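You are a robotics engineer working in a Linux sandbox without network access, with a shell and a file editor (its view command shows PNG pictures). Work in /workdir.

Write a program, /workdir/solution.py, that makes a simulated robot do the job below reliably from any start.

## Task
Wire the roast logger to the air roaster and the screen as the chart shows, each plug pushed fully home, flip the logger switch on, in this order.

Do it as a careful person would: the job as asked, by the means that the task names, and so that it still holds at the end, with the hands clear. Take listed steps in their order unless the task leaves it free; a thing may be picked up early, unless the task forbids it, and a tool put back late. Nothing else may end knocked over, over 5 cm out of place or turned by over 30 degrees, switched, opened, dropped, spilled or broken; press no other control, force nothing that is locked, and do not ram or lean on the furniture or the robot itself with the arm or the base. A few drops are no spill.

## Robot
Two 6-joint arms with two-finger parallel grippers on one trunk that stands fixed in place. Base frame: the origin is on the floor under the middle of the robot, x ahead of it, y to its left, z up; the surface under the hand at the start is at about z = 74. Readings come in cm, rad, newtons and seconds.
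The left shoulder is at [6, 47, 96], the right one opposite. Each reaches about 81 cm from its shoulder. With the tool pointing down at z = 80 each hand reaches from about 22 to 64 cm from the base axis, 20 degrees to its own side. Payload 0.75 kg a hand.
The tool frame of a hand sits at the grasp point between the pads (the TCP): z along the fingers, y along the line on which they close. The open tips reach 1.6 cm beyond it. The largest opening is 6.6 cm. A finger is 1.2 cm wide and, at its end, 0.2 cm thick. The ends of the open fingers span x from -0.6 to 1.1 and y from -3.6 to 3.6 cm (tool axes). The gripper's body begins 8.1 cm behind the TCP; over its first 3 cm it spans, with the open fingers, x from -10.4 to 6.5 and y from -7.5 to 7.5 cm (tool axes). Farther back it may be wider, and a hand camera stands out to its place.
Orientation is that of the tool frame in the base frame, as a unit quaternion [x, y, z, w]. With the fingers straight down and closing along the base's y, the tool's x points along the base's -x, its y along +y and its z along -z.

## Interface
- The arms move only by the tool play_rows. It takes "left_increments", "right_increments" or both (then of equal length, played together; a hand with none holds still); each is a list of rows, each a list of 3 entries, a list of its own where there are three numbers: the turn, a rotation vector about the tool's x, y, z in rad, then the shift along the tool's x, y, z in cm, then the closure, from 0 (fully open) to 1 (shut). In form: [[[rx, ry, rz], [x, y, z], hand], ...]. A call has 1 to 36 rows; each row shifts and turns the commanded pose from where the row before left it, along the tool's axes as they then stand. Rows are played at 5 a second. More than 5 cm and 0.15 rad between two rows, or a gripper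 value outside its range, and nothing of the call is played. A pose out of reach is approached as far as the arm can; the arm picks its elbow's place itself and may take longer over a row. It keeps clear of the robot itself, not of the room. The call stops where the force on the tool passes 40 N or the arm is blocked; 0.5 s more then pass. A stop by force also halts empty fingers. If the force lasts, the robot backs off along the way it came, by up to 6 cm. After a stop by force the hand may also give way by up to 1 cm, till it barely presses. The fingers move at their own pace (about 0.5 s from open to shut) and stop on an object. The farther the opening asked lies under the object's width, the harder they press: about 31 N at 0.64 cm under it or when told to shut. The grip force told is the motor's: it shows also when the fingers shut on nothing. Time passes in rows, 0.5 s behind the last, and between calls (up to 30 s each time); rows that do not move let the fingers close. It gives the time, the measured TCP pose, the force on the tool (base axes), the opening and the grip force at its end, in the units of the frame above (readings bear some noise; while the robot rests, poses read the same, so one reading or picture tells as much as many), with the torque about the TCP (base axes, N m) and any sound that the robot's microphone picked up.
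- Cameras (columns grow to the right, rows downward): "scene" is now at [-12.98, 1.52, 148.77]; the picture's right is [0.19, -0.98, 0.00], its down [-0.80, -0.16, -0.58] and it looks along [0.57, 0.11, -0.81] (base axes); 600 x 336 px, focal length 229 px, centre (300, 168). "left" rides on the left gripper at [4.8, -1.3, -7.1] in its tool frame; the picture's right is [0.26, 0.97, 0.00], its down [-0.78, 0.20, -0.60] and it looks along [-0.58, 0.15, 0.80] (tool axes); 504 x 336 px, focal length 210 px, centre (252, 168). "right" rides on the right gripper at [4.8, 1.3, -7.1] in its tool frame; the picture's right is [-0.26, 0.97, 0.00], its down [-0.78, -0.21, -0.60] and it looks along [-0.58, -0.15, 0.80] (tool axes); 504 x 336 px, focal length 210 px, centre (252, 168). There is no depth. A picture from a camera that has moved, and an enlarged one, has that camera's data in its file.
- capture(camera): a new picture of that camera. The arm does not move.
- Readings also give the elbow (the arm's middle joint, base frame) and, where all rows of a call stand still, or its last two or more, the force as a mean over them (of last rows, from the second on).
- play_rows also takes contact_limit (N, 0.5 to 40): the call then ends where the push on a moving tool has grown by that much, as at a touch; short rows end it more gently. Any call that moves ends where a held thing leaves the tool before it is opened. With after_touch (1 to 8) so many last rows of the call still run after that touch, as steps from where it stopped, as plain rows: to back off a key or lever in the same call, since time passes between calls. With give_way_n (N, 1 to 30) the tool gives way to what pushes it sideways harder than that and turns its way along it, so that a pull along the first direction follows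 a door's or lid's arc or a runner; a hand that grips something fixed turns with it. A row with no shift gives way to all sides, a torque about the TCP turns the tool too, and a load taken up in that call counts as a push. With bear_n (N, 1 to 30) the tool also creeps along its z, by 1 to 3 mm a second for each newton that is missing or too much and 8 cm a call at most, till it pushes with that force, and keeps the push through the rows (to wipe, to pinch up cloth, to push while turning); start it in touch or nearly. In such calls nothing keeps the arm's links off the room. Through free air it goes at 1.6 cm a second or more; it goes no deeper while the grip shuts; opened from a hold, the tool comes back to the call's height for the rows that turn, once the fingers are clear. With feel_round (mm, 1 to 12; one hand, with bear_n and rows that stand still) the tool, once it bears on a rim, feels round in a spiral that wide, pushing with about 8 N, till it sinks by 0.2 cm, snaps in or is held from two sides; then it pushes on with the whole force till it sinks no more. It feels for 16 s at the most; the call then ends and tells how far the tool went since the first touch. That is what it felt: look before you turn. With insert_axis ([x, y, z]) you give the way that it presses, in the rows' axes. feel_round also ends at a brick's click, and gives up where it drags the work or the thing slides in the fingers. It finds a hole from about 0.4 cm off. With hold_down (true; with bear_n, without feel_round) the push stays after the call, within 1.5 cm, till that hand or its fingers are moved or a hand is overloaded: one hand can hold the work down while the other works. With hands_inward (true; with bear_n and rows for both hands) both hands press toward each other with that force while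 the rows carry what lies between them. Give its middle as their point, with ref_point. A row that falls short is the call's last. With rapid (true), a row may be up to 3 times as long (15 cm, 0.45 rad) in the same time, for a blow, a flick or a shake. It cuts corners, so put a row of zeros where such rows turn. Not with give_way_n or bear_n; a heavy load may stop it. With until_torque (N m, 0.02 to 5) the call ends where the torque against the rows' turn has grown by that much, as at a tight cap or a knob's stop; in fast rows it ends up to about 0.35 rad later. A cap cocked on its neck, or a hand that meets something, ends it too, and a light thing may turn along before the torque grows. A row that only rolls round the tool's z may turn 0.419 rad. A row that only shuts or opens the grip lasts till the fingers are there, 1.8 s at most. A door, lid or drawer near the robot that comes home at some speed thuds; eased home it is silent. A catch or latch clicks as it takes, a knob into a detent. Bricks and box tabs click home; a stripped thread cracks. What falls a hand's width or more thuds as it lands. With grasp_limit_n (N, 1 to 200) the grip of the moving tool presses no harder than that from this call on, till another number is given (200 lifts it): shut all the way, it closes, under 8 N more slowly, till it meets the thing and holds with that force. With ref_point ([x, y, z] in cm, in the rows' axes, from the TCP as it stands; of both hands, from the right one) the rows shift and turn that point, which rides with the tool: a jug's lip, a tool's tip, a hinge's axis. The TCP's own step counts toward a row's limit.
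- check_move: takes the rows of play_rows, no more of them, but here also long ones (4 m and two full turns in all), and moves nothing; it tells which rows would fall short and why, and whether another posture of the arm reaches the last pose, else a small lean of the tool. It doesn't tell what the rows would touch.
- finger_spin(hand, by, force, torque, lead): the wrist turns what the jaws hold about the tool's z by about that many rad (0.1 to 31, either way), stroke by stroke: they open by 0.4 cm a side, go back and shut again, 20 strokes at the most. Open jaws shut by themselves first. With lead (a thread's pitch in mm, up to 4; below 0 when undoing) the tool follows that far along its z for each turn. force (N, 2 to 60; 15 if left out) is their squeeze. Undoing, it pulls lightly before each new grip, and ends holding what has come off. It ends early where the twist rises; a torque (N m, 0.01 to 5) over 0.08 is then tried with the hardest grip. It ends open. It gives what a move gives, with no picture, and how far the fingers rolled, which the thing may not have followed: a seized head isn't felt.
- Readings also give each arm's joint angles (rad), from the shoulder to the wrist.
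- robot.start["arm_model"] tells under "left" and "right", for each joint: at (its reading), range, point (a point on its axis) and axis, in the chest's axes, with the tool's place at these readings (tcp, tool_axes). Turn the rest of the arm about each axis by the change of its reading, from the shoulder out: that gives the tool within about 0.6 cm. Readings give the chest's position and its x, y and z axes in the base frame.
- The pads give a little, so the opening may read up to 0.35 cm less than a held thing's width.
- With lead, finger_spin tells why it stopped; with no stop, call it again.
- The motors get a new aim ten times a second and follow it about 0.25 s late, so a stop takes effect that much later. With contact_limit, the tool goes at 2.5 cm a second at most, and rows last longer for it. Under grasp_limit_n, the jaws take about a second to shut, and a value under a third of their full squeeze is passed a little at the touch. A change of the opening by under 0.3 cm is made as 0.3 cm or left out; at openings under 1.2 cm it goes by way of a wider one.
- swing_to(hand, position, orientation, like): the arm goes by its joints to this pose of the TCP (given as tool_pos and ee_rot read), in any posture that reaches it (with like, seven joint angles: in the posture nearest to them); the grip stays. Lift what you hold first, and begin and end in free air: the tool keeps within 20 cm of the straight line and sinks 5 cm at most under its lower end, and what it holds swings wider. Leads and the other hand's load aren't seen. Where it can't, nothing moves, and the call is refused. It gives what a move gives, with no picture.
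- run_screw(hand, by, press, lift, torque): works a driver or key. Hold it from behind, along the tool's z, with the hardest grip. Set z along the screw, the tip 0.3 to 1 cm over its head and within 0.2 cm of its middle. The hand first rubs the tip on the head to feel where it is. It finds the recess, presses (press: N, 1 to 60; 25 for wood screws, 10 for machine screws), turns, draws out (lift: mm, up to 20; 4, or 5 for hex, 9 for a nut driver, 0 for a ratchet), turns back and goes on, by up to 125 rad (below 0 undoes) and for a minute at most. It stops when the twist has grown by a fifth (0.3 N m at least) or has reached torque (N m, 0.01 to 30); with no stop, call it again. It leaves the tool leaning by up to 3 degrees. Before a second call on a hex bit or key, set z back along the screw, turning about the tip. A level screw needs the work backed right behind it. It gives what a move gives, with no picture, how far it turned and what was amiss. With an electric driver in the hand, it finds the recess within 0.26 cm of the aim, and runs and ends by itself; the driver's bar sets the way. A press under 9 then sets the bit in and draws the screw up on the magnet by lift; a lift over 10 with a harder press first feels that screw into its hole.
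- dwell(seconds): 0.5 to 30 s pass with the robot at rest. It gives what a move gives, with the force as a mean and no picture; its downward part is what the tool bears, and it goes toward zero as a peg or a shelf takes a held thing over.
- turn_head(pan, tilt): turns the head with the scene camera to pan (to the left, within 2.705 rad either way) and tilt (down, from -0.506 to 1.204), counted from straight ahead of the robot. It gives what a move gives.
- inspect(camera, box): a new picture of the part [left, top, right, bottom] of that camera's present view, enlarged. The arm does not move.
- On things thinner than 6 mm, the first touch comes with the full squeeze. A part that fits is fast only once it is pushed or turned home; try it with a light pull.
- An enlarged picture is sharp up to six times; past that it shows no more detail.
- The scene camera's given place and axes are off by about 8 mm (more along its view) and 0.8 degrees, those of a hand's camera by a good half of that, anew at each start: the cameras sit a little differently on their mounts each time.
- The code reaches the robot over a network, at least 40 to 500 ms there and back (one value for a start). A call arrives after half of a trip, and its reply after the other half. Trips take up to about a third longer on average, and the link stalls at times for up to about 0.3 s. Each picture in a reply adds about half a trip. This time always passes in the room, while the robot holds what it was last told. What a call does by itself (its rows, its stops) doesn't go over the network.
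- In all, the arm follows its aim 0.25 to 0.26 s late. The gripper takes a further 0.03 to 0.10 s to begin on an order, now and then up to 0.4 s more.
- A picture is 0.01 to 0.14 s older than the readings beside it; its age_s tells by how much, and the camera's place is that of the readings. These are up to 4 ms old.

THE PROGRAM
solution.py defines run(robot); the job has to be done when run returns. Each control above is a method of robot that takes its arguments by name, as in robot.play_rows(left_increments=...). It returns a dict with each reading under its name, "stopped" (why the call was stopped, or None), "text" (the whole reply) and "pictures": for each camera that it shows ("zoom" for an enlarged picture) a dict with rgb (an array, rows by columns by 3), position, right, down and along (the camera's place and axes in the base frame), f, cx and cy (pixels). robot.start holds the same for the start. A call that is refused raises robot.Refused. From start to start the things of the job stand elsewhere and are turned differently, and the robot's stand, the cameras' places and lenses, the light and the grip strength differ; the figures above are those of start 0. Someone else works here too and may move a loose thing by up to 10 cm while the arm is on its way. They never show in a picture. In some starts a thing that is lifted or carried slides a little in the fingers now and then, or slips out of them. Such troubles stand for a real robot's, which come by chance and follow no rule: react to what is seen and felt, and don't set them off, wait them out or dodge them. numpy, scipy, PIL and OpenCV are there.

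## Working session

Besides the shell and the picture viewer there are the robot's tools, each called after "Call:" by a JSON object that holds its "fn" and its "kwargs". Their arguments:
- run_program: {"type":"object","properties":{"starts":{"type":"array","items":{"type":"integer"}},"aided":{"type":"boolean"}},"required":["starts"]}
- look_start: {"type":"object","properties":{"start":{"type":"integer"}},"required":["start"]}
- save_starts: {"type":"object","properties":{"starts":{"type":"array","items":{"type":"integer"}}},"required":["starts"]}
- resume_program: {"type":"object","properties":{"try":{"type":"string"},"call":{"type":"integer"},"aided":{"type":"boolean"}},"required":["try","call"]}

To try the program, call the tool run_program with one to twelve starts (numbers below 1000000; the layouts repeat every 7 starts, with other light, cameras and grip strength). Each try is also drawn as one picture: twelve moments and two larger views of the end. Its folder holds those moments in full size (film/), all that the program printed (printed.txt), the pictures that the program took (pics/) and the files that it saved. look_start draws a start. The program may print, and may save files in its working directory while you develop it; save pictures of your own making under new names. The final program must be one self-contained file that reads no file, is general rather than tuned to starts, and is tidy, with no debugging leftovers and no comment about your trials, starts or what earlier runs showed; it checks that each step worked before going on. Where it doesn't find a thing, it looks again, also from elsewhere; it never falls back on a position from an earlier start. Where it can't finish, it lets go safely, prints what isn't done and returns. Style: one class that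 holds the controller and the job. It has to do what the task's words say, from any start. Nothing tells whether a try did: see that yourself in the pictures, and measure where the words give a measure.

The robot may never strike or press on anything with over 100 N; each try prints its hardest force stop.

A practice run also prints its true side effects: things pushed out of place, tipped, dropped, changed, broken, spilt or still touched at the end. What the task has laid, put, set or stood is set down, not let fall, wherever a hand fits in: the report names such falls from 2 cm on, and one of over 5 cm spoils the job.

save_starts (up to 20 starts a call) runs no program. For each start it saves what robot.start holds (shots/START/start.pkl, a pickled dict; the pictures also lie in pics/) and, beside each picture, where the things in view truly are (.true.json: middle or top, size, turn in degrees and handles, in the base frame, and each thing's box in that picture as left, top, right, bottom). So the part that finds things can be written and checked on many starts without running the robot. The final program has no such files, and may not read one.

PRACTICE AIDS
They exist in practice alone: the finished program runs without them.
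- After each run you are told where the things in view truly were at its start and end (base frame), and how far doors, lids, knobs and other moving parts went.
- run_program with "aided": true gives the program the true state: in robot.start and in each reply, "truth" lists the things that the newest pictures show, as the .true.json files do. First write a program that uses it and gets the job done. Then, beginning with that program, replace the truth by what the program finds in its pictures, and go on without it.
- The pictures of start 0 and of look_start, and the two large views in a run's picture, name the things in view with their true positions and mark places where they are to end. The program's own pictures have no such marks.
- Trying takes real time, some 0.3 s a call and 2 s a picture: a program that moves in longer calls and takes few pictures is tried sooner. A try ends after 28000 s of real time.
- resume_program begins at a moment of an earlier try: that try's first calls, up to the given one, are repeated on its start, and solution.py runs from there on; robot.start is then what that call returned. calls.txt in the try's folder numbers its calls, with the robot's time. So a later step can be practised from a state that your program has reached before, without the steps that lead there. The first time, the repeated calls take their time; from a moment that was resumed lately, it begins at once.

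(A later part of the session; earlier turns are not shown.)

```bash
cd /workdir && cat src/d_plugs.py src/e_take.py
```

```text
    # ------------------------------------------------------------------------------ the plugs

    def outline_edges(self, view, colour, tints, plug, reach, gloss):
        """Points of a plug's outline that are in sight, their normals in the picture, the edges found
        within reach of them and whether each was found."""
        shape = PLUGS[LEADS[colour]]
        eye = place(inverse(plug), view.camera[:3, 3])
        points, along, outward, sleeve = plug_outline(shape, eye, gloss)
        pixels, ahead, outside = (project(view, place(plug, points + step)) for step in (0, 0.05 * along, 0.05 * outward))
        normals = (ahead - pixels)[:, ::-1] * (1, -1)
        normals *= np.sign(((pixels - outside) * normals).sum(axis=1, keepdims=True))
        normals /= np.linalg.norm(normals, axis=1, keepdims=True)
        body, _, cord = (project(view, place(plug, part)) for part in plug_parts(shape))
        covered = np.where(sleeve, covers(body, pixels), covers(cord, pixels))
        hidden = view.hidden | cv2.dilate(np.uint8(other_cords(view, colour)), disc(5))
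        free = ~covered & (ndimage.map_coordinates(hidden, pixels.T[::-1], order=0, cval=1) == 0)
        edges, found = np.zeros_like(pixels), np.zeros(len(pixels), bool)
        for part, image in zip((~sleeve, sleeve), tints):
            edges[part], found[part] = find_edges(image, pixels[part], normals[part],
                                                  max(1.5, reach * view.f / np.linalg.norm(eye)), 0.03)
        return points[free], normals[free], centre_edges(view.rgb, edges, normals)[free], found[free]

    def fit_plug(self, view, colour, guess, spread, reaches, on_wood=True):
        """A plug's pose fitted to its outline, with the share of the outline that agrees.

        The spread tells how far the guess may be off, along and about the axes of the body's middle."""
        middle = pose((-PLUGS[LEADS[colour]].body[0] / 2, 0, 0))
        blurred = max(0.4, 0.015 * view.f / np.linalg.norm(guess[:3, 3] - view.camera[:3, 3]))
        tints = [tint(view.rgb, shade, on_wood) for shade in (colour, "black")]

        def moved(x):
            return guess @ middle @ pose(x[:3], x[3:]) @ inverse(middle)

        def fit(gloss):
            x = np.zeros(6)
            for reach in reaches:
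                points, normals, edges, found = self.outline_edges(view, colour, tints, moved(x), reach, gloss)
                if found.sum() < 6:
                    return Record(colour=colour, pose=guess, agreeing=0, share=0.0)

                def residual(x):
                    misses = ((project(view, place(moved(x), points)) - edges) * normals).sum(axis=1)
                    return misses[found] / (blurred * max(1, reach / 0.15))

                x, _ = fuse(np.zeros(6), np.diag(np.square(spread) / 4), residual)
            agreeing = (np.abs(residual(x)) < 2).sum()
            return Record(colour=colour, pose=moved(x), agreeing=agreeing, share=agreeing / max(len(points), 25))

        plug = max(map(fit, PLUGS[LEADS[colour]].gloss), key=lambda plug: plug.share)
        plug.merit = plug.share + cover(view, colour, plug.pose)
        return plug

    def fit_held_plug(self, view, colour, guess):
        """The pose of a plug between the fingers, where it may have slid or tipped."""
        plug = self.fit_plug(view, colour, guess, (0.3, 0.15, 0.2, 0.04, 0.15, 0.06), (0.2, 0.1, 0.06), False)
        if plug.merit > 1.6:
            return plug
        shifts = np.linspace(-0.9, 0.9, 7)
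        guesses = [max((guess @ pose((x - 1.5, 0, z), (0, pitch, 0)) @ pose((1.5, 0, 0)) for x, z in product(shifts, shifts[1:-1])),
                       key=lambda other: cover(view, colour, other)) for pitch in np.linspace(-0.6, 0.6, 7)]
        other = max((self.fit_plug(view, colour, other, (0.4, 0.1, 0.3, 0.04, 0.2, 0.04), (0.25, 0.12, 0.06), False)
                     for other in guesses), key=lambda plug: plug.merit)
        return other if other.merit > plug.merit + 0.15 else plug

    def fit_loose_plug(self, view, colour, guess, reaches):
        """The pose of a plug on the table; cords may hold it tilted, on an edge or even in the air."""
        length, width, height = PLUGS[LEADS[colour]].body
        plug = self.fit_plug(view, colour, guess, (0.4, 0.4, 0.2, 0.03, 0.03, 0.2), reaches)
        middle = place(guess, (-length / 2, 0, 0))
        ray = view.camera[:3, 3] - middle
        tilts = [(0, 0.3, 0), (0.5, 0, 0), (-0.5, 0, 0), (0, -0.2, 0), (0.5, 0.25, 0), (-0.5, 0.25, 0)]
        if view.name in HANDS:
            tilts += [(0, 0.1, 0.8), (0, 0.6, 0), (0, 0.2, 1.7), (0, 0.2, 2.8), (0.6, 0.2, 2.3)]
        for roll, pitch, lift in tilts:
            if plug.share > 0.9 and plug.merit > 1.5:
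                break
            rise = lift + (length * np.sin(abs(pitch)) + width * np.sin(abs(roll)) + height * np.cos(roll)) / 2 - 0.1
            tilted = (level(middle + ray * (self.table + rise - middle[2]) / ray[2], yaw_of(guess))
                      @ pose(turn=(0, pitch, 0)) @ pose((length / 2, 0, 0), (roll, 0, 0)))
            spread = (0.4 + lift / 2, 0.4, 0.2 + lift / 2, 0.3, 0.15, 0.2)
            other = self.fit_plug(view, colour, tilted, spread, reaches)
            plug = other if other.merit > plug.merit + 0.1 else plug
        return plug

    def resting(self, plug):
        """The pose in which a loose plug is gripped: flat on the table, unless a cord plainly holds it up."""
        length, _, height = shape_of(plug).body
        x, y, z = middle_of(plug)
        rise, pitch = z - self.table - height / 2, -np.arcsin(plug.pose[2, 0])
        rise, pitch = (rise, np.clip(pitch, -0.2, 0.25)) if rise > 0.35 else (np.clip(rise, -0.1, 0.15), 0)
        return (level((x, y, self.table + height / 2 + rise), yaw_of(plug.pose))
                @ pose(turn=(0, pitch, 0)) @ pose((length / 2, 0, 0)))

    def match_plug(self, view, colour, masks, spot):
        """The best poses near a spot, with scores, for a plug that lies flat, by masks of its colour and of black."""
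        shape, scale, half, reach = PLUGS[LEADS[colour]], 8, 4.5, 1.25
        corner = spot - (half + reach, half + reach, 0)
        own, black = (straighten(view, mask, corner, (1, 0, 0), (0, 1, 0), [2 * (half + reach)] * 2, scale,
                                 cv2.BORDER_CONSTANT) for mask in masks)
        eye, matches = view.camera[:3, 3] - spot, []
        for yaw in np.radians(np.arange(0, 360, 10)):
            plug = level((0, 0, 0), yaw) @ pose((shape.body[0] / 2, 0, 0))
            body, sleeve, cord = areas = np.zeros((3, int(2 * half * scale), int(2 * half * scale)), np.uint8)
            for area, part in zip(areas, plug_parts(shape)):
                rays = place(plug, part) - eye
                paint_hull(area, ((eye - rays * eye[2] / rays[:, 2:])[:, :2] + half) * scale - 0.5)
            body = cv2.erode(body, disc(3))
            ring = cv2.dilate(body, disc(scale + 2)) > (cv2.dilate(body, disc(3)) | cord)
            sleeve, body = sleeve > body, body > sleeve
            u, v, score = peak(np.pad(
                cv2.matchTemplate(own, np.float32(body / body.sum() - ring / ring.sum()), cv2.TM_CCORR)
                + cv2.matchTemplate(black, np.float32(0.3 * sleeve / (sleeve.sum() + 1)), cv2.TM_CCORR), 1, "edge"))
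            matches.append((score, shifted(plug, spot + ((u - 1) / scale - reach, (v - 1) / scale - reach, 0))))
        matches.sort(key=lambda match: -match[0])
        matches = [match for match in matches if place(match[1], (-5, 0, 0))[0] < self.row_of_fronts]
        best = matches[0]
        reverse = [match for match in matches if match[1][:3, 0] @ best[1][:3, 0] < -0.7]
        return [match for match in [best] + reverse[:1] if match[0] > max(0.55, best[0] - 0.15)]

    def find_plugs(self, view, colour, middle, size):
        """The plugs of a colour that lie on the table within a rectangle."""
        shape, scale = PLUGS[LEADS[colour]], 8
        corner = np.r_[np.asarray(middle[:2]) - np.array(size) / 2, self.table + shape.body[2] / 2]
        detail = view.f / np.linalg.norm(view.camera[:3, 3] - np.r_[middle[:2], self.table])
        foreign = np.uint8(other_cords(view, colour))
        unknown = cv2.dilate(foreign, disc(3)) > cv2.dilate(opened(foreign, 1.1 * detail), disc(5))
        masks = [np.float32(view.masks[shade] * (view.hidden == 0)) for shade in (colour, "black")]
        masks = [np.where(unknown, blur(mask * ~unknown, 0.3 * detail) / (blur(~unknown, 0.3 * detail) + 0.02), mask)
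                 for mask in masks]
        plan = straighten(view, masks[0], corner - (3, 3, 0), (1, 0, 0), (0, 1, 0), np.add(size, 6), scale)
        plan = blur(plan, 0.15 * scale) > 0.45
        if colour == "black":
            plan = plan > cv2.dilate(opened(plan, 3.2 * scale), disc(scale))
        plan = plan[3 * scale:-3 * scale, 3 * scale:-3 * scale]
        plan[:, max(0, int((self.row_of_fronts - 0.7 - corner[0]) * scale)):] = 0
        shown = straighten(view, np.ones_like(view.hidden), corner, (1, 0, 0), (0, 1, 0), size, scale, cv2.BORDER_CONSTANT)
        bulk, plugs = blur(opened(plan * shown, 0.9 * scale), 0.6 * scale), []
        for _ in range(12):
            row, column = np.unravel_index(bulk.argmax(), bulk.shape)
            if bulk[row, column] < 0.5:
                break
            cv2.circle(bulk, (int(column), int(row)), 2 * scale, 0, -1)
            for score, guess in self.match_plug(view, colour, masks, corner + (column / scale, row / scale, 0)):
                plug = self.fit_loose_plug(view, colour, guess, (0.35, 0.2, 0.1))
                plug.score = score + plug.share
                plugs.append(plug)
        return distinct([plug for plug in plugs if plug.score > 1.3 and plug.merit > 0.9])

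    @property
    def row_of_fronts(self):
        return min(self.belief[front.first] for front in self.fronts)

    def survey_plugs(self, colours):
        """The loose plugs of these colours, as the head camera shows them."""
        for hand in HANDS:
            self.park(hand)
        plugs = []
        for y in (34, 0, -34):
            view = self.look("scene", (self.row_of_fronts - 15, y, self.table), 3.5)
            self.note("survey", view=view)
            for colour in colours:
                plugs += self.find_plugs(view, colour, (self.row_of_fronts - 17, y), (34, 44))
        return distinct(plugs)

    def search_plugs(self, colours):
        """The loose plugs of these colours, as the hand cameras show them from above the table."""
        plugs = []
        for hand in HANDS:
            self.closure[hand] = 0.0
            for back, out in ((12, 44), (12, 30), (12, 16), (12, 3), (24, 8), (24, 24), (24, 40)):
                spot = np.array([self.row_of_fronts - back, SIDE[hand] * out, self.table])
                above = pointing(spot + (0, 0, 13), 0, 0.3)
                if self.ease(hand, above) > 0:
                    self.travel(hand, above)
                    view = self.look(hand, spot, 1.4)
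                    plugs += [plug for colour in colours for plug in self.find_plugs(view, colour, spot, (26, 22))]
            self.park(hand)
        return distinct(plugs)

    # ------------------------------------------------------------------------------ taking a plug

    def comfort(self, hand, tool):
        """How easily an arm brings the tool to a pose and draws it back; below 0 it cannot."""
        points = place(tool, gripper_hull())
        room = np.where(points[:, 2] < self.table + CASE_HEIGHT + 0.5, 0.0, np.where(points[:, 1] > 0, 6.0, 5.0))
        if (points[:, 0] > self.row_of_fronts + room).any():
            return -1.0
        plugged = [place(self.socket_pose(socket), (-2.2, 0, 0)) for socket in self.sockets if socket.done]
        if tool[2, 3] < self.table + 3.5 and any((np.abs(points - plug) < (2.4, 1.4, 0.9)).all(axis=1).any() for plug in plugged):
            return -1.0
        return min(self.ease(hand, tool), self.ease(hand, tool @ pose((0, 0, -7))))

    def direct_way(self, plug, socket):
        """The hand and grip that suit best to take a plug and put it in a socket, and the plug's pose there.

        A jack is round, so it may go in rolled toward the hand's own side, which lengthens the reach."""
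        ways = [Record(hand=hand, grip=grip_on(plug, LEAN + more), roll=pose(turn=(-SIDE[hand] * roll, 0, 0)),
                       pinch=False, cost=0.3 * abs(more) + 0.05 * roll)
                for hand in HANDS for more in (0.0, 0.13, -0.13, 0.24, -0.24)
                for roll in ((0.0, 0.4, 0.7) if socket.kind == "jack" else (0.0,))]
        for way in ways:
            way.ease = self.comfort(way.hand, self.socket_pose(socket) @ way.roll @ way.grip)
            if way.ease > 0:
                way.ease = min(way.ease, self.comfort(way.hand, self.resting(plug) @ way.grip))
        return max(ways, key=lambda way: min(way.ease, 0.18) - way.cost * (way.ease > 0) + (way.ease > 0))

    def steer(self, hand, *goals):
        """Go in short steps through some poses of the tool."""
        for goal in goals:
            if not self.nudge(hand, goal @ inverse(self.tool(hand))):
                raise Trouble(f"the {hand} hand was stopped on its way down")

    def look_closer(self, hand, plug):
        """Find a loose plug again with the hand's camera, along with any cord that runs over it."""
        view = self.look(hand, middle_of(plug), 2)
        near = self.find_plugs(view, plug.colour, middle_of(plug), (10, 10))
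        self.note("hover", view=view, plugs=near)
        for other in near:
            if alike(plug, other):
                return other, cord_over(view, other, -4.0)
        self.doubted.append(plug)
        self.seen_close = near
        raise Trouble(f"the {plug.colour} plug is not where it was seen")

    def reach_for(self, plug, way, opening):
        """Bring the open fingers round a plug by sight; gives the plug, and how far to draw it back.

        The fingers go down shut and open just above the plug, so that no cord gets between them. Where
        a cord runs across the plug, they come in low from behind and push that cord ahead of them."""
        def stance(offset):
            return self.resting(plug) @ pose(offset) @ way.grip

        hand, away = way.hand, -way.grip[:3, 2]
        self.closure[hand] = 0.95
        self.travel(hand, stance(13 * away), stance(8 * away))
        plug, crossing = self.look_closer(hand, plug)
        shut, wide, last, back = [3.5 * away, 1.8 * away], [], [0.8 * away], 3.5
        if crossing and crossing > 0.55 and away[0] < -0.15 and not way.pinch and self.comfort(hand, stance((-7, 0, 1))) > 0:
            shut, wide, last, back = [(-7, 0, 4.5), (-4.6, 0, 2)], [(-3.2, 0, 0.65)], [(-0.6, 0, 0.65), (0, 0, 0.35)], 6.5
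        self.steer(hand, *map(stance, shut))
        self.set_opening(hand, opening)
        self.steer(hand, *map(stance, wide))
        view = self.look(hand, middle_of(plug), 3)
        closer = self.fit_loose_plug(view, plug.colour, self.resting(plug), (0.3, 0.15, 0.08))
        self.note("near", view=view, plugs=[closer], crossing=str(crossing), back=back, share=closer.share, p=closer.pose[:3, 3], r=Rotation.from_matrix(closer.pose[:3, :3]).as_euler("ZYX"))
        plug = closer if closer.share > 0.55 else plug
        self.steer(hand, *map(stance, last), stance((0, 0, 0)))
        self.note("miss", d=(inverse(stance((0, 0, 0))) @ self.tool(hand))[:3, 3])
        self.doubted, self.seen_close = [], []
        return plug, back

    def take(self, plug, way, clearance):
        """Grip a loose plug, or pinch its cord, and lift it; it is drawn back first, so that it hooks no cord."""
        hand = way.hand
        plug, back = self.reach_for(plug, way, 2.6 if way.pinch else shape_of(plug).body[1] + 2 * clearance)
        rest = self.resting(plug)
        if not way.pinch:
            self.shut_on(hand, plug, way.grip, rest)
        elif 0.2 < self.set_opening(hand, 0) < 1.0:
            self.held = Record(hand=hand, colour=plug.colour, grip=way.squared, rest=rest, least=0.15)
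        else:
            raise Trouble(f"the fingers did not close on the {plug.colour} cord alone")
        here, behind = self.tool(hand), level((0, 0, 0), yaw_of(rest))[:3, 0] * -1
        path = [shifted(here, behind * far + (0, 0, up)) for far, up in ((1, 0.9), (back, 1.6), (back, 6))]
        if self.comfort(hand, path[1]) < 0:
            path = [here @ pose((0, 0, -2.5)), shifted(here, (-1.5, 0, 6))]
        self.travel(hand, *path[:-1], shifted(path[-1], (min(0.0, self.row_of_fronts - 10 - path[-1][0, 3]), 0, 0)), stride=2.0)
        self.note("lifted", f=np.array(self.now[hand + "_force"]), width=self.now[hand + "_width"])
        self.check_hold()
        if self.now[hand + "_force"][2] < -13 or (not way.pinch and cord_over(*self.measure_hold(), -2.4)):
            raise Trouble(f"the {plug.colour} plug is caught on a cord")

    def shut_on(self, hand, plug, grip, rest):
        """Close the fingers on a plug, which sets it square between them; rest is where it may be laid down."""
        width = self.set_opening(hand, 0)
        self.note("shut", width=width)
        if abs(width + 0.1 - shape_of(plug).body[1]) > 0.15:
            raise Trouble(f"the fingers did not close on the {plug.colour} plug alone")
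        seat = inverse(self.tool(hand)) @ plug.pose
        across = np.array([0, np.sign(seat[1, 1]), 0])
        along = seat[:3, 0] * (1, 0, 1) / np.hypot(seat[0, 0], seat[2, 0])
        seat[:3] = np.column_stack([along, across, np.cross(along, across), seat[:3, 3] * (1, 0, 1)])
        self.held = Record(hand=hand, colour=plug.colour, grip=grip, rest=rest, least=0.8, seat=seat, seen=False, sure=False)

    def check_hold(self):
        if self.held and self.now[self.held.hand + "_width"] < self.held.least:
            colour, self.held = self.held.colour, None
            raise Trouble(f"the {colour} plug slipped out of the fingers")

    def measure_hold(self):
        """See how the plug sits in the fingers, since it may slide there; gives the picture and the plug in it."""
        self.check_hold()
        held = self.held
        view = self.look(held.hand, place(self.tool(held.hand) @ held.seat, (-0.3, 0, 0)), 2.3)
        guess = view.camera @ inverse(self.camera_in_tool(held.hand)) @ held.seat
        plug = self.fit_held_plug(view, held.colour, guess)
        # The distance from the camera shows only in the outline's size, so small changes of it are not trusted.
        shift = plug.pose[:3, 3] - guess[:3, 3]
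        ray = guess[:3, 3] - view.camera[:3, 3]
        along = shift @ ray / np.linalg.norm(ray)
        across = np.sqrt(max(0.0, shift @ shift - along ** 2))
        change = inverse(guess) @ plug.pose
        slid = across > 0.08 or abs(along) > 0.35 or np.linalg.norm(turn_of(change)) > 0.07
        self.note("hold", view=view, plugs=[plug], share=plug.share, merit=plug.merit, along=along, across=across, r=turn_of(change), slid=slid)
        clear = plug.share > 0.75 or plug.merit > 1.1
        held.sure = clear or (plug.merit > 0.7 and not slid)
        if clear and (slid or not held.seen):
            held.seat, held.seen = held.seat @ change, True
        return view, plug

    def let_go(self, hand):
        """Open a little, and draw the fingers back and up."""
        self.set_opening(hand, min(FULL_OPENING, self.now[hand + "_width"] + 1.0))
        self.held = None
        here = self.tool(hand)
        self.command(hand, [self.as_read(hand, shifted(here, shift)) for shift in ((-0.5, 0, 2.5), (-2, 0, 7))], 1.5)

    def lay_down(self, spot):
        """Lay the held plug on the table at a pose."""
        hand, tool = self.held.hand, spot @ self.held.grip
        self.travel(hand, *(shifted(tool, (-back, 0, up)) for back, up in ((2, 6.5), (0, 2))), stride=2.5)
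        for up in (0.7, 0.1):
            self.nudge(hand, shifted(tool, (0, 0, up)) @ inverse(self.tool(hand)))
        self.let_go(hand)

    def free_spots(self, plug, middle, yaws):
        """Poses about some y of the table at which a plug may be laid, the freest of cords first."""
        shape, scale, near, right = shape_of(plug), 5, self.row_of_fronts - 30, middle - 30
        view = self.look("scene", (self.row_of_fronts - 15, middle, self.table), 3.5)
        value = view.rgb.max(axis=2)
        taken = np.float32(np.any([*view.masks.values(), value < 0.62 * np.median(value)], axis=0))
        plan = straighten(view, taken, (near, right, self.table + 0.3), (1, 0, 0), (0, 1, 0), (30, 60), scale)
        room = ndimage.distance_transform_edt(blur(plan, 1) < 0.3) / scale
        length, width = shape.body[:2]
        outline = [(x, 0, 0) for x in (1.2, -length - 1.2)]
        outline += [(x, side * width / 2, 0) for x in np.linspace(0, -length, 4) for side in (-1, 0, 1)]
        outline += [(-length / 2, side * (width / 2 + 0.7), 0) for side in (-1, 1)]
        spots = []
        for back, y, yaw in product(np.arange(7, 21), np.arange(-14, 15), yaws):
            spot = level((self.row_of_fronts - back, middle + y, self.table + shape.body[2] / 2), yaw)
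            columns, rows = ((place(spot, outline)[:, :2] - (near, right)) * scale).astype(int).T
            spots.append((min(room[rows, columns].min(), 2.0) - 0.04 * abs(y) - 0.04 * abs(back - 13) - 0.3 * abs(yaw), spot))
        return [spot for _, spot in sorted(spots, key=lambda spot: -spot[0])]

    def ways_to_shift(self, plug, pinch):
        """The ways in which a hand can take a plug, or else its cord, to lay it elsewhere; the best first."""
        ways = []
        for hand, lean, turn in product(HANDS, (LEAN, 0.65, 0.2, 0.0), (0.0, np.pi)):
            for skew in (0.0, 0.45, -0.45, 0.85, -0.85) if pinch else (0.0,):
                grip, squared = ((pinch_behind if pinch else grip_on)(plug, lean, turn + more) for more in (skew, 0))
                ways.append(Record(hand=hand, grip=grip, squared=squared, pinch=pinch,
                                   ease=self.comfort(hand, self.resting(plug) @ grip),
                                   cost=0.1 * abs(lean - LEAN) + 0.03 * turn + 0.15 * abs(skew)))
        return sorted((way for way in ways if way.ease > 0), key=lambda way: way.cost - min(way.ease, 0.15))[:8]

    def pass_on(self, plug, socket, clearance, pinch):
        """Lay a plug where the hand that serves its socket can take it, or at least nearer to that."""
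        def ready(spot):
            swing = np.clip((spot[1, 3] - here) / 25, -0.75, 0.75)  # the cord turns the plug once it is let go
            return all(self.direct_way(Record(colour=plug.colour, pose=spot @ level((0, 0, 0), turn)), socket).ease > 0.05
                       for turn in (swing, 0))

        ways = (not pinch and self.ways_to_shift(plug, False)) or self.ways_to_shift(plug, True)
        here, there = plug.pose[1, 3], self.socket_pose(socket)[1, 3]
        middle = np.clip(here, there - 10, there + 10) if here * there > 0 else 0.0
        for yaws, final in (((0.0, 0.35, -0.35), True), ((np.copysign(np.pi / 2, yaw_of(plug.pose)),), False)):
            for spot in self.free_spots(plug, middle, yaws)[:200]:
                able = (way for way in ways if self.comfort(way.hand, spot @ way.squared) > 0.08
                        and abs(yaw_of(spot @ way.squared @ pointing((0, 0, 0)))) < 1.7)
                way = next(able, None)
                if way and (not final or ready(spot)):
                    self.note("pass", hand=way.hand, pinch=way.pinch, spot=spot[:3, 3], yaw=yaw_of(spot), lean=np.arcsin(np.hypot(*way.grip[:2, 2])))
                    self.take(plug, way, clearance)
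                    return self.lay_down(spot)
        raise Trouble(f"no hand can take the {plug.colour} plug where it lies")
```

```bash
cd /workdir && cat src/f_insert.py src/g_switch.py src/h_job.py src/y_note.py; cat x_cls.py x_job.py dev.py build.sh lg.sh ed.py
```

```text
    # ------------------------------------------------------------------------------ plugging in

    def sight(self, socket):
        """What takes the tool's pose as reckoned to its pose as the camera shows it against the socket."""
        view, _ = self.measure_hold()
        shape, plug = shape_of(self.held), self.tool(self.held.hand) @ self.held.seat
        for part in plug_parts(shape) + (box_corners(0, shape.nose),):
            paint_hull(view.hidden, project(view, place(plug, part)))
        reckoned = view.camera
        self.register(view, socket.front, learn=False, least=1)
        return view.camera @ inverse(reckoned)

    def held_pose(self, correction=np.eye(4)):
        return correction @ self.tool(self.held.hand) @ self.held.seat

    def home_of(self, socket):
        """The pose of the plug that goes into a socket, once it is home."""
        return self.socket_pose(socket) @ socket.way.roll

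    def carry_to(self, socket):
        """Bring the held plug in front of its socket."""
        hand, mouth = self.held.hand, self.home_of(socket) @ pose((-shape_of(socket).nose[0], 0, 0))
        askew = np.linalg.norm(turn_of(self.held.seat @ self.held.grip)) > 0.45
        if askew or not self.held.sure or self.comfort(hand, self.home_of(socket) @ inverse(self.held.seat)) < -0.15:
            raise Trouble(f"the {socket.colour} plug sits askew in the fingers")
        self.travel(hand, *(shifted(mouth @ pose((-gap, 0, 0)), (0, 0, up)) @ inverse(self.held.seat)
                            for gap, up in ((7, 3.5), (6, 0.5), (2.8, 0))))

    def enter(self, socket, aside):
        """Steer the held plug's tip into the socket by sight, with a light push; tell if it went in."""
        hand, home, nose = self.held.hand, self.home_of(socket), shape_of(socket).nose[0]
        mouth = shifted(home @ pose((-nose, 0, 0)), (0, *aside))
        for gap in (1.4, 0.7, 0.35, 0.25, 0.15, -0.6):
            plug = self.held_pose(self.sight(socket))
            tip = place(inverse(mouth) @ plug, (nose, 0, 0)) - (nose, 0, 0)
            self.note("line", tip=tip, r=turn_of(inverse(home) @ plug))
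            if gap < 0.3 and np.linalg.norm(tip[1:]) < 0.1:
                gap = -0.6
            self.held.lag = self.lag(hand, home[:3, 0])
            moved = self.nudge(hand, mouth @ pose((-gap, 0, 0)) @ inverse(plug), 0.4)
            self.check_hold()
            if not moved:
                raise Trouble(f"the {hand} hand was stopped in front of the socket")
            if gap < 0:
                break
        self.note("entered", p=(inverse(home) @ self.held_pose())[:3, 3])
        self.heard = ""
        self.push(socket, 7, 1.5 * ROCKING)
        return self.snapped(socket) or self.gap_by_sight(socket) is not None

    def grip_in_socket(self, socket, gap, backs):
        """Grip a plug that sits in its socket, a little deeper than the table allows."""
        way, plug = socket.way, Record(colour=socket.colour, pose=self.home_of(socket) @ pose((-gap, 0, 0)))
        self.held = None
        self.set_opening(way.hand, shape_of(plug).body[1] + 0.9)
        self.steer(way.hand, *(plug.pose @ pose((-0.1, 0, -0.15)) @ way.grip @ pose((0, 0, -back)) for back in backs))
        lag = self.lag(way.hand, plug.pose[:3, 0])
        self.shut_on(way.hand, plug, way.grip, shifted(plug.pose @ inverse(way.roll), (-9, 0, shape_of(plug).body[2] / 2 - SOCKET_HEIGHT)))
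        self.held.lag = lag

    def gap_by_sight(self, socket):
        """How far the held plug is from home; None if it is not in the socket."""
        offset = inverse(self.home_of(socket)) @ self.held_pose(self.sight(socket))
        nose = shape_of(socket).nose[0]
        tip = place(offset, (nose, 0, 0))
        self.note("gap", p=offset[:3, 3], tip=tip, r=turn_of(offset), sure=self.held.sure)
        square = np.linalg.norm(tip[1:]) < 0.3 and np.linalg.norm(turn_of(offset)[1:]) < 0.13
        return -offset[0, 3] if square and 0.4 < tip[0] < nose + 0.4 else None

    def snapped(self, socket):
        return bool("snap" in self.heard and (inverse(self.home_of(socket)) @ self.held_pose())[0, 3] > -0.6)

    def push(self, socket, force, sideways):
        """Push the held plug toward its home, with one side force after another."""
        hand, home = self.held.hand, self.home_of(socket)
        self.press(hand, self.held_pose()[:3, 3], [home[:3, :3] @ (force, *side) for side in sideways], self.held.lag)
        self.note("pushed", force=force, heard=self.heard, p=(inverse(home) @ self.held_pose())[:3, 3], f=np.array(self.now[hand + "_force"]), why=str(self.now["stopped"])[28:70])
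        self.check_hold()

    def push_home(self, socket):
        """Push the held plug on till it snaps home, then let go; tell if it stayed in the socket.

        Side forces jam a plug, and friction hides them, so it is rocked while the push grows."""
        hand = self.held.hand
        for attempt, forces in enumerate(((11, 16, 20, 23, 26), (20, 24, 28), (20, 26, 32))):
            if attempt:
                self.grip_in_socket(socket, gap, (1.5, 0.5, 0))
            for force in forces:
                if self.snapped(socket):
                    break
                self.push(socket, force, min(4, force / 4) * ROCKING)
            self.push(socket, min(force, 20), min(4, force / 4) * ROCKING)
            self.push(socket, 0, [(0, 0)])
            if self.snapped(socket):
                break
            gap = self.gap_by_sight(socket)
            if gap is None or gap > 0.8:
                return False
        socket.done = self.snapped(socket) or bool(gap < 0.08)
        self.let_go(hand)
        if not socket.done:
            raise Trouble(f"the {socket.colour} plug does not go home")
        return True

    def plug_in(self, socket):
        """Put the held plug in its socket; where its tip meets the rim, try a little aside."""
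        self.carry_to(socket)
        for aside in ((0, -0.04), (0, -0.04), (0, -0.16), (0.12, -0.04), (-0.12, -0.04), (0, 0.08)):
            if self.enter(socket, aside) and self.push_home(socket):
                return
            self.back_off()
            self.measure_hold()
            self.carry_to(socket)
        raise Trouble(f"the {socket.colour} plug does not enter its socket")

    def back_off(self):
        """Draw the held plug back from the sockets, to where it shows against the table."""
        here = self.tool(self.held.hand)
        self.travel(self.held.hand, shifted(here, (-3, 0, 0.3)), shifted(here, (-9, 0, 3)), stride=1.5)
        self.held.seen = False

    def push_again(self, socket):
        """Push home a plug that was left part way in."""
        way = socket.way
        self.closure[way.hand] = 1 - (shape_of(socket).body[1] + 0.9) / FULL_OPENING
        tool = self.home_of(socket) @ pose((-socket.ajar, 0, 0)) @ way.grip
        self.travel(way.hand, *(tool @ pose((0, 0, -back)) for back in (12, 6)))
        self.grip_in_socket(socket, socket.ajar, (3, 1, 0))
        self.heard = ""
        if not self.push_home(socket):
            self.back_off()
            self.measure_hold()
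            self.plug_in(socket)
        socket.ajar = None

    def inspect_sockets(self):
        """See from the head which sockets hold a plug, and whether any has come loose."""
        for hand in HANDS:
            self.park(hand)
        for front in self.fronts:
            view = self.look("scene", place(front.pose, (0, 0, 0)), 6)
            for socket in self.sockets:
                if socket.front is not front or not socket.way:
                    continue
                upright = front.pose @ pose(turn=(0, np.pi / 2, 0))
                home = level(on_plane(front.view, socket.pixel, upright), yaw_of(front.pose))
                bare = front_picture(front.view, whiteness(front.view.rgb), home, 1.1, 0.8, (2.2, 1.6), 20)
                now = front_picture(view, whiteness(view.rgb), home, 1.3, 1.0, (2.6, 2.0), 20)
                plug = max((self.fit_plug(view, socket.colour, home @ pose((-gap, 0, 0)) @ socket.way.roll,
                                          (0.6, 0.1, 0.02, 0.02, 0.01, 0.05), (0.3, 0.15, 0.1))
                            for gap in (0.1, 0.6, 1.1)), key=lambda plug: plug.share)
                gap = -(inverse(home) @ plug.pose)[0, 3]
                self.note("inspect", view=view, plugs=[plug], colour=socket.colour, like=similarity(now, bare).max(), share=plug.share, gap=gap)
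                if similarity(now, bare).max() > 0.7:
                    socket.done, socket.ajar = False, None
                elif not socket.done or (plug.share > 0.6 and gap > 0.35):
                    socket.done, socket.ajar = False, float(np.clip(gap, 0.2, 1.2))

    # ------------------------------------------------------------------------------ the switch

    def find_rocker(self, logger):
        """The middle of the red rocker on the logger, and where its far edge shows, in the logger's frame."""
        front, scale, half = self.front_pose(logger), 20, logger.lefts[0] + 4
        top = front @ pose((0, 0, ROCKER_HEIGHT - SOCKET_HEIGHT))
        for zoom in (6, 4):
            view = self.look("scene", place(top, (4, 0, 0)), zoom)
            red = np.float32(view.masks["red"])
            plan = straighten(view, red, place(top, (0, -half, 0)), top[:3, 0], top[:3, 1], (10, 2 * half), scale)
            for blob in blobs(opened(plan > 0.5, scale), 4 * scale ** 2):
                far = np.median(blob.mask.shape[1] - blob.mask[blob.mask.any(axis=1), ::-1].argmax(axis=1)) / scale
                self.note("rocker", view=view, centre=blob.centre / scale, box=blob.box / scale, far=far)
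                return Record(pose=top @ pose((*(blob.centre / scale - (0, half)), 0)), far=far)
        raise Trouble("the logger's switch was not found")

    def switch_on(self):
        """Press the rocker's raised far end, which is marked ON, and see that it has gone down."""
        for hand in HANDS:
            self.park(hand)
        logger = max(self.fronts, key=lambda front: len(front.kinds))
        rocker = self.find_rocker(logger)
        heel = np.array([0.748, 0, 1.6])
        for ahead in (1.3, 1.6, 1.0):
            tool = rocker.pose @ pointing((ahead, 0, 0.3), 0, LEAN) @ pose(-heel)
            hand = max(HANDS, key=lambda hand: self.ease(hand, tool))
            self.closure[hand] = 1.0
            self.travel(hand, shifted(tool, (-8, 0, 10)), shifted(tool, (0, 0, 4)))
            for up in (2.0, 0.7, 0.0):
                self.nudge(hand, shifted(tool, (0, 0, up)) @ inverse(self.tool(hand)))
            self.heard = ""
            for force in (6, 14, 28):
                self.bear(hand, np.array([0, 0, -1.0]), force)
                self.note("press", force=force, at=(inverse(rocker.pose) @ self.tool(hand) @ pose(heel))[:3, 3], heard=self.heard)
                if self.heard:
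                    break
            self.travel(hand, shifted(self.tool(hand), (0, 0, 6)), stride=1.5)
            self.park(hand)
            if self.find_rocker(logger).far < rocker.far - 0.25:
                self.switched_on = True
                return
        raise Trouble("the switch did not move")

    # ------------------------------------------------------------------------------ the job

    def possible_moves(self, plugs, sockets):
        """Pair the loose plugs with empty sockets, the left one of a lead with its left one."""
        moves = []
        for colour in LEADS:
            empty = [socket for socket in sockets if socket.colour == colour]
            loose = [plug for plug in plugs if plug.colour == colour][:len(empty)]
            costs = [[(plug.pose[1, 3] - self.socket_pose(socket)[1, 3]) ** 2 for socket in empty] for plug in loose]
            pairs = zip(*linear_sum_assignment(np.reshape(costs, (len(loose), len(empty)))))
            moves += [Record(plug=loose[i], socket=empty[j]) for i, j in pairs]
        return moves

    def best_move(self, moves):
        """The move to begin with, so that over all of them the fewest plugs get under hanging cords,
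        are dragged along, or cross the other end of their lead."""
        def ends(colour, made):
            waiting = {id(move.socket): move.plug.pose for k, move in enumerate(moves) if k not in made}
            return [waiting.get(id(socket), self.socket_pose(socket)) for socket in self.sockets if socket.colour == colour]

        @cache
        def cord(colour, made):
            return cord_between(*ends(colour, made))

        def hindrance(k, made):
            plug, total = moves[k].plug, 0.0
            for colour in {move.plug.colour for move in moves}:
                points = cord(colour, frozenset(i for i in made if moves[i].plug.colour == colour))
                if colour == plug.colour:
                    points = max(np.split(points, 2), key=lambda half: np.linalg.norm(half - plug.pose[:2, 3], axis=1).min())
                total += np.exp(-(np.linalg.norm(points - middle_of(plug)[:2], axis=1).min() / 3.5) ** 2)
            first, second = (end[:2, 3] for end in ends(plug.colour, made | {k}))
            if any(move.plug.colour == plug.colour and i not in made | {k} for i, move in enumerate(moves)):
                pair = [self.socket_pose(socket)[1, 3] for socket in self.sockets if socket.colour == plug.colour]
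                crossed = (first[1] - second[1]) * (pair[0] - pair[1]) < 0
                total += 2 * crossed + 0.3 * (np.linalg.norm(first - second) > 33)
            return total

        @cache
        def rest(made):
            return min((hindrance(k, made) + rest(made | {k}) for k in range(len(moves)) if k not in made), default=0)

        costs = [hindrance(k, frozenset()) + rest(frozenset([k])) + 0.05 * move.socket.tries ** 2 - 3 * move.socket.passed
                 for k, move in enumerate(moves)]
        return moves[int(np.argmin(costs))]

    def make_move(self, plug, socket):
        """Put a plug in its socket, or else lay it where that is easier; a stubborn one is moved by its cord."""
        way = self.direct_way(plug, socket)
        clearance, stubborn = (0.5, 0.3, 0.7)[socket.tries % 3], socket.fumbles % 3 == 2
        self.note("move", colour=plug.colour, p=plug.pose[:3, 3], yaw=yaw_of(plug.pose), to=self.socket_pose(socket)[1, 3], hand=way.hand, ease=way.ease, lean=np.arcsin(way.grip[0, 2]), roll=turn_of(way.roll)[0])
        was_passed, socket.passed = socket.passed, False
        socket.fumbles += 1
        if way.ease > 0.015 and not stubborn:
            self.take(plug, way, clearance)
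            socket.way, socket.fumbles = way, 0
            self.plug_in(socket)
        else:
            self.pass_on(plug, socket, clearance, stubborn)
            socket.passed, socket.fumbles = True, 0
            socket.tries += was_passed

    def let_go_safely(self):
        """Put down what is held, and take both hands out of the way."""
        for hand in HANDS:
            try:
                if self.held and self.held.hand == hand:
                    if self.tool(hand)[0, 3] > self.row_of_fronts - 7:
                        self.back_off()
                    self.lay_down(self.held.rest)
            except Trouble as trouble:
                print(trouble)
            if hand not in self.parked:
                self.let_go(hand)
                self.park(hand)

    def next_step(self, due):
        """Do one step toward filling these sockets; whatever fails counts as a try of its socket."""
        socket = next((socket for socket in due if socket.ajar), None)
        try:
            if socket:
                return self.push_again(socket)
            colours = {socket.colour for socket in due}
            plugs = [plug for plug in self.survey_plugs(colours) if not any(alike(plug, other) for other in self.doubted)]
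            moves = (self.possible_moves(distinct(plugs + self.seen_close), due)
                     or self.possible_moves(self.search_plugs(colours), due))
            if not moves:
                raise Trouble(f"no loose {' or '.join(colours)} plug was found")
            move = self.best_move(moves)
            socket = move.socket
            self.make_move(move.plug, socket)
        except Trouble as trouble:
            print(trouble)
            self.note("trouble", what=str(trouble))
            for failed in [socket] if socket else due:
                failed.tries += 1 if socket else 3
            self.let_go_safely()
            self.inspect_sockets()

    def wire(self):
        """Plug in the leads to the roaster, then the one to the screen, till all are seen to be in."""
        while True:
            empty = [socket for socket in self.sockets if not socket.done]
            due = [socket for socket in empty if socket.kind != "net"] or empty
            due = [socket for socket in due if socket.tries < 10]
            if not due:
                return
            self.next_step(due)
            if all(socket.done for socket in due):
                plugged = [socket for socket in self.sockets if socket.done]
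                self.inspect_sockets()
                for socket in plugged:
                    socket.tries += not socket.done

    def do_job(self):
        try:
            self.survey()
            self.wire()
            if all(socket.done for socket in self.sockets):
                self.switch_on()
        except (Trouble, self.robot.Refused) as trouble:
            print(trouble)
            self.let_go_safely()
        for colour in LEADS:
            if sum(socket.done for socket in self.sockets if socket.colour == colour) < 2:
                print(f"Not done: the {colour} lead is not plugged in at both ends.")
        print("All leads are in and the logger is on." if self.switched_on else "Not done: the logger is not on.")

    def note(self, *args, **kwargs):
        pass

class Enough(BaseException): pass
class X(Dev):
    troubles = 0; limit = 5
    def hook(s, tag, kw):
        if 'view' in kw and tag != 'register':
            v = kw['view']; d = dict(vars(v), rgb=cv2.imencode('.jpg', v.rgb, [1, 92])[1], hidden=cv2.imencode('.png', v.hidden)[1]); d.pop('masks')
            pickle.dump((tag, s.robot.n, d, [vars(p) for p in kw.get('plugs', [])]), s.vf); s.vf.flush()
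        if tag in ('move', 'pushed', 'trouble') and 'truth' in s.now:
            s.log('  truth', ' | '.join('%s %.1f,%.1f,%.1f y%d t%d' % (t['name'][:3], *t['centre'], (t['yaw'] + 270) % 360 - 180, t['tilt']) for t in s.now['truth'] if 'plug' in t['name']))
        if tag == 'trouble':
            s.troubles += 1
            if s.troubles >= s.limit: raise Enough()
    def ask(s, control, **kw):
        r = Wiring.ask(s, control, **kw)
        if r.get('stopped') and 'bear_n' not in kw: s.log('STOP', r['stopped'])
        if r.get('heard'): s.log('HEARD', r['heard'])
        return r
def run(robot):
    w = X(Recorder(robot)); w.vf = open('views.pkl', 'wb')
    try: w.do_job()
    except Enough: print('enough')
    except Exception: print(traceback.format_exc()[-900:])

# ---- development harness
import pickle, time, traceback
class Recorder:
    def __init__(s, robot):
        s._r = robot; s.start = robot.start; s.Refused = robot.Refused
        s.f = open('rec.pkl', 'wb'); pickle.dump(robot.start, s.f); s.n = 0
    def __getattr__(s, name):
        def call(**kw):
            try: r = getattr(s._r, name)(**kw)
            except s._r.Refused as e:
                pickle.dump((name, kw, str(e)), s.f); s.f.flush(); raise
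            s.n += 1
            q = dict(r)
            if q.get('pictures'):
                q['pictures'] = {k: dict(p, rgb=cv2.imencode('.png', np.ascontiguousarray(p['rgb']))[1]) for k, p in q['pictures'].items()}
            pickle.dump((name, kw, q), s.f); s.f.flush()
            return r
        return call
class Dev(Wiring):
    logf = None; quiet = False
    def log(s, *a):
        if s.logf is None: s.logf = open('log.txt', 'w')
        print('[%d %.0fs]' % (s.robot.n, s.now['time_s']), *a, file=s.logf, flush=True)
    def note(s, tag, **kw):
        with np.printoptions(precision=3, suppress=True, linewidth=250):
            s.log(tag, ' '.join('%s=%s' % (k, round(v, 3) if isinstance(v, float) else v) for k, v in kw.items()
                  if isinstance(v, (int, float, str, np.integer, np.floating, bool, np.bool_)) or (isinstance(v, np.ndarray) and v.ndim == 1)))
        s.hook(tag, kw)
    def hook(s, tag, kw): pass
def resumed(cls, robot):
    import zlib, base64
    w = cls.__new__(cls); vars(w).update(pickle.loads(zlib.decompress(base64.b64decode(STATE))))
    w.robot = Recorder(robot); w.robot.n = STATE_N; w.now = robot.start; w.vf = open('views.pkl', 'wb'); return w
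#!/bin/bash
# usage: build.sh files...
cd /workdir; cat src/[a-y]_*.py > job.py; cat job.py dev.py "$@" > solution.py; python3 -m py_compile solution.py
#!/bin/bash
# usage: lg.sh run pattern
grep -E "$2" /workdir/runs/$1/log.txt | cut -c1-${3:-230}
def sub(f,a,b):
    p='/workdir/src/'+f; s=open(p).read(); assert s.count(a)>=1,(f,a); open(p,'w').write(s.replace(a,b,1))
def method(f,name,new):
    import re
    p='/workdir/src/'+f; s=open(p).read()
    m=re.search(r'(    @\w+\n)?    def %s\(.*?(?=\n    def |\n    @|\n    # ---|\Z)'%name,s,re.S); assert m,(f,name)
    open(p,'w').write(s[:m.start()]+new.lstrip('\n')+s[m.end()+(0 if new else 1):])
```

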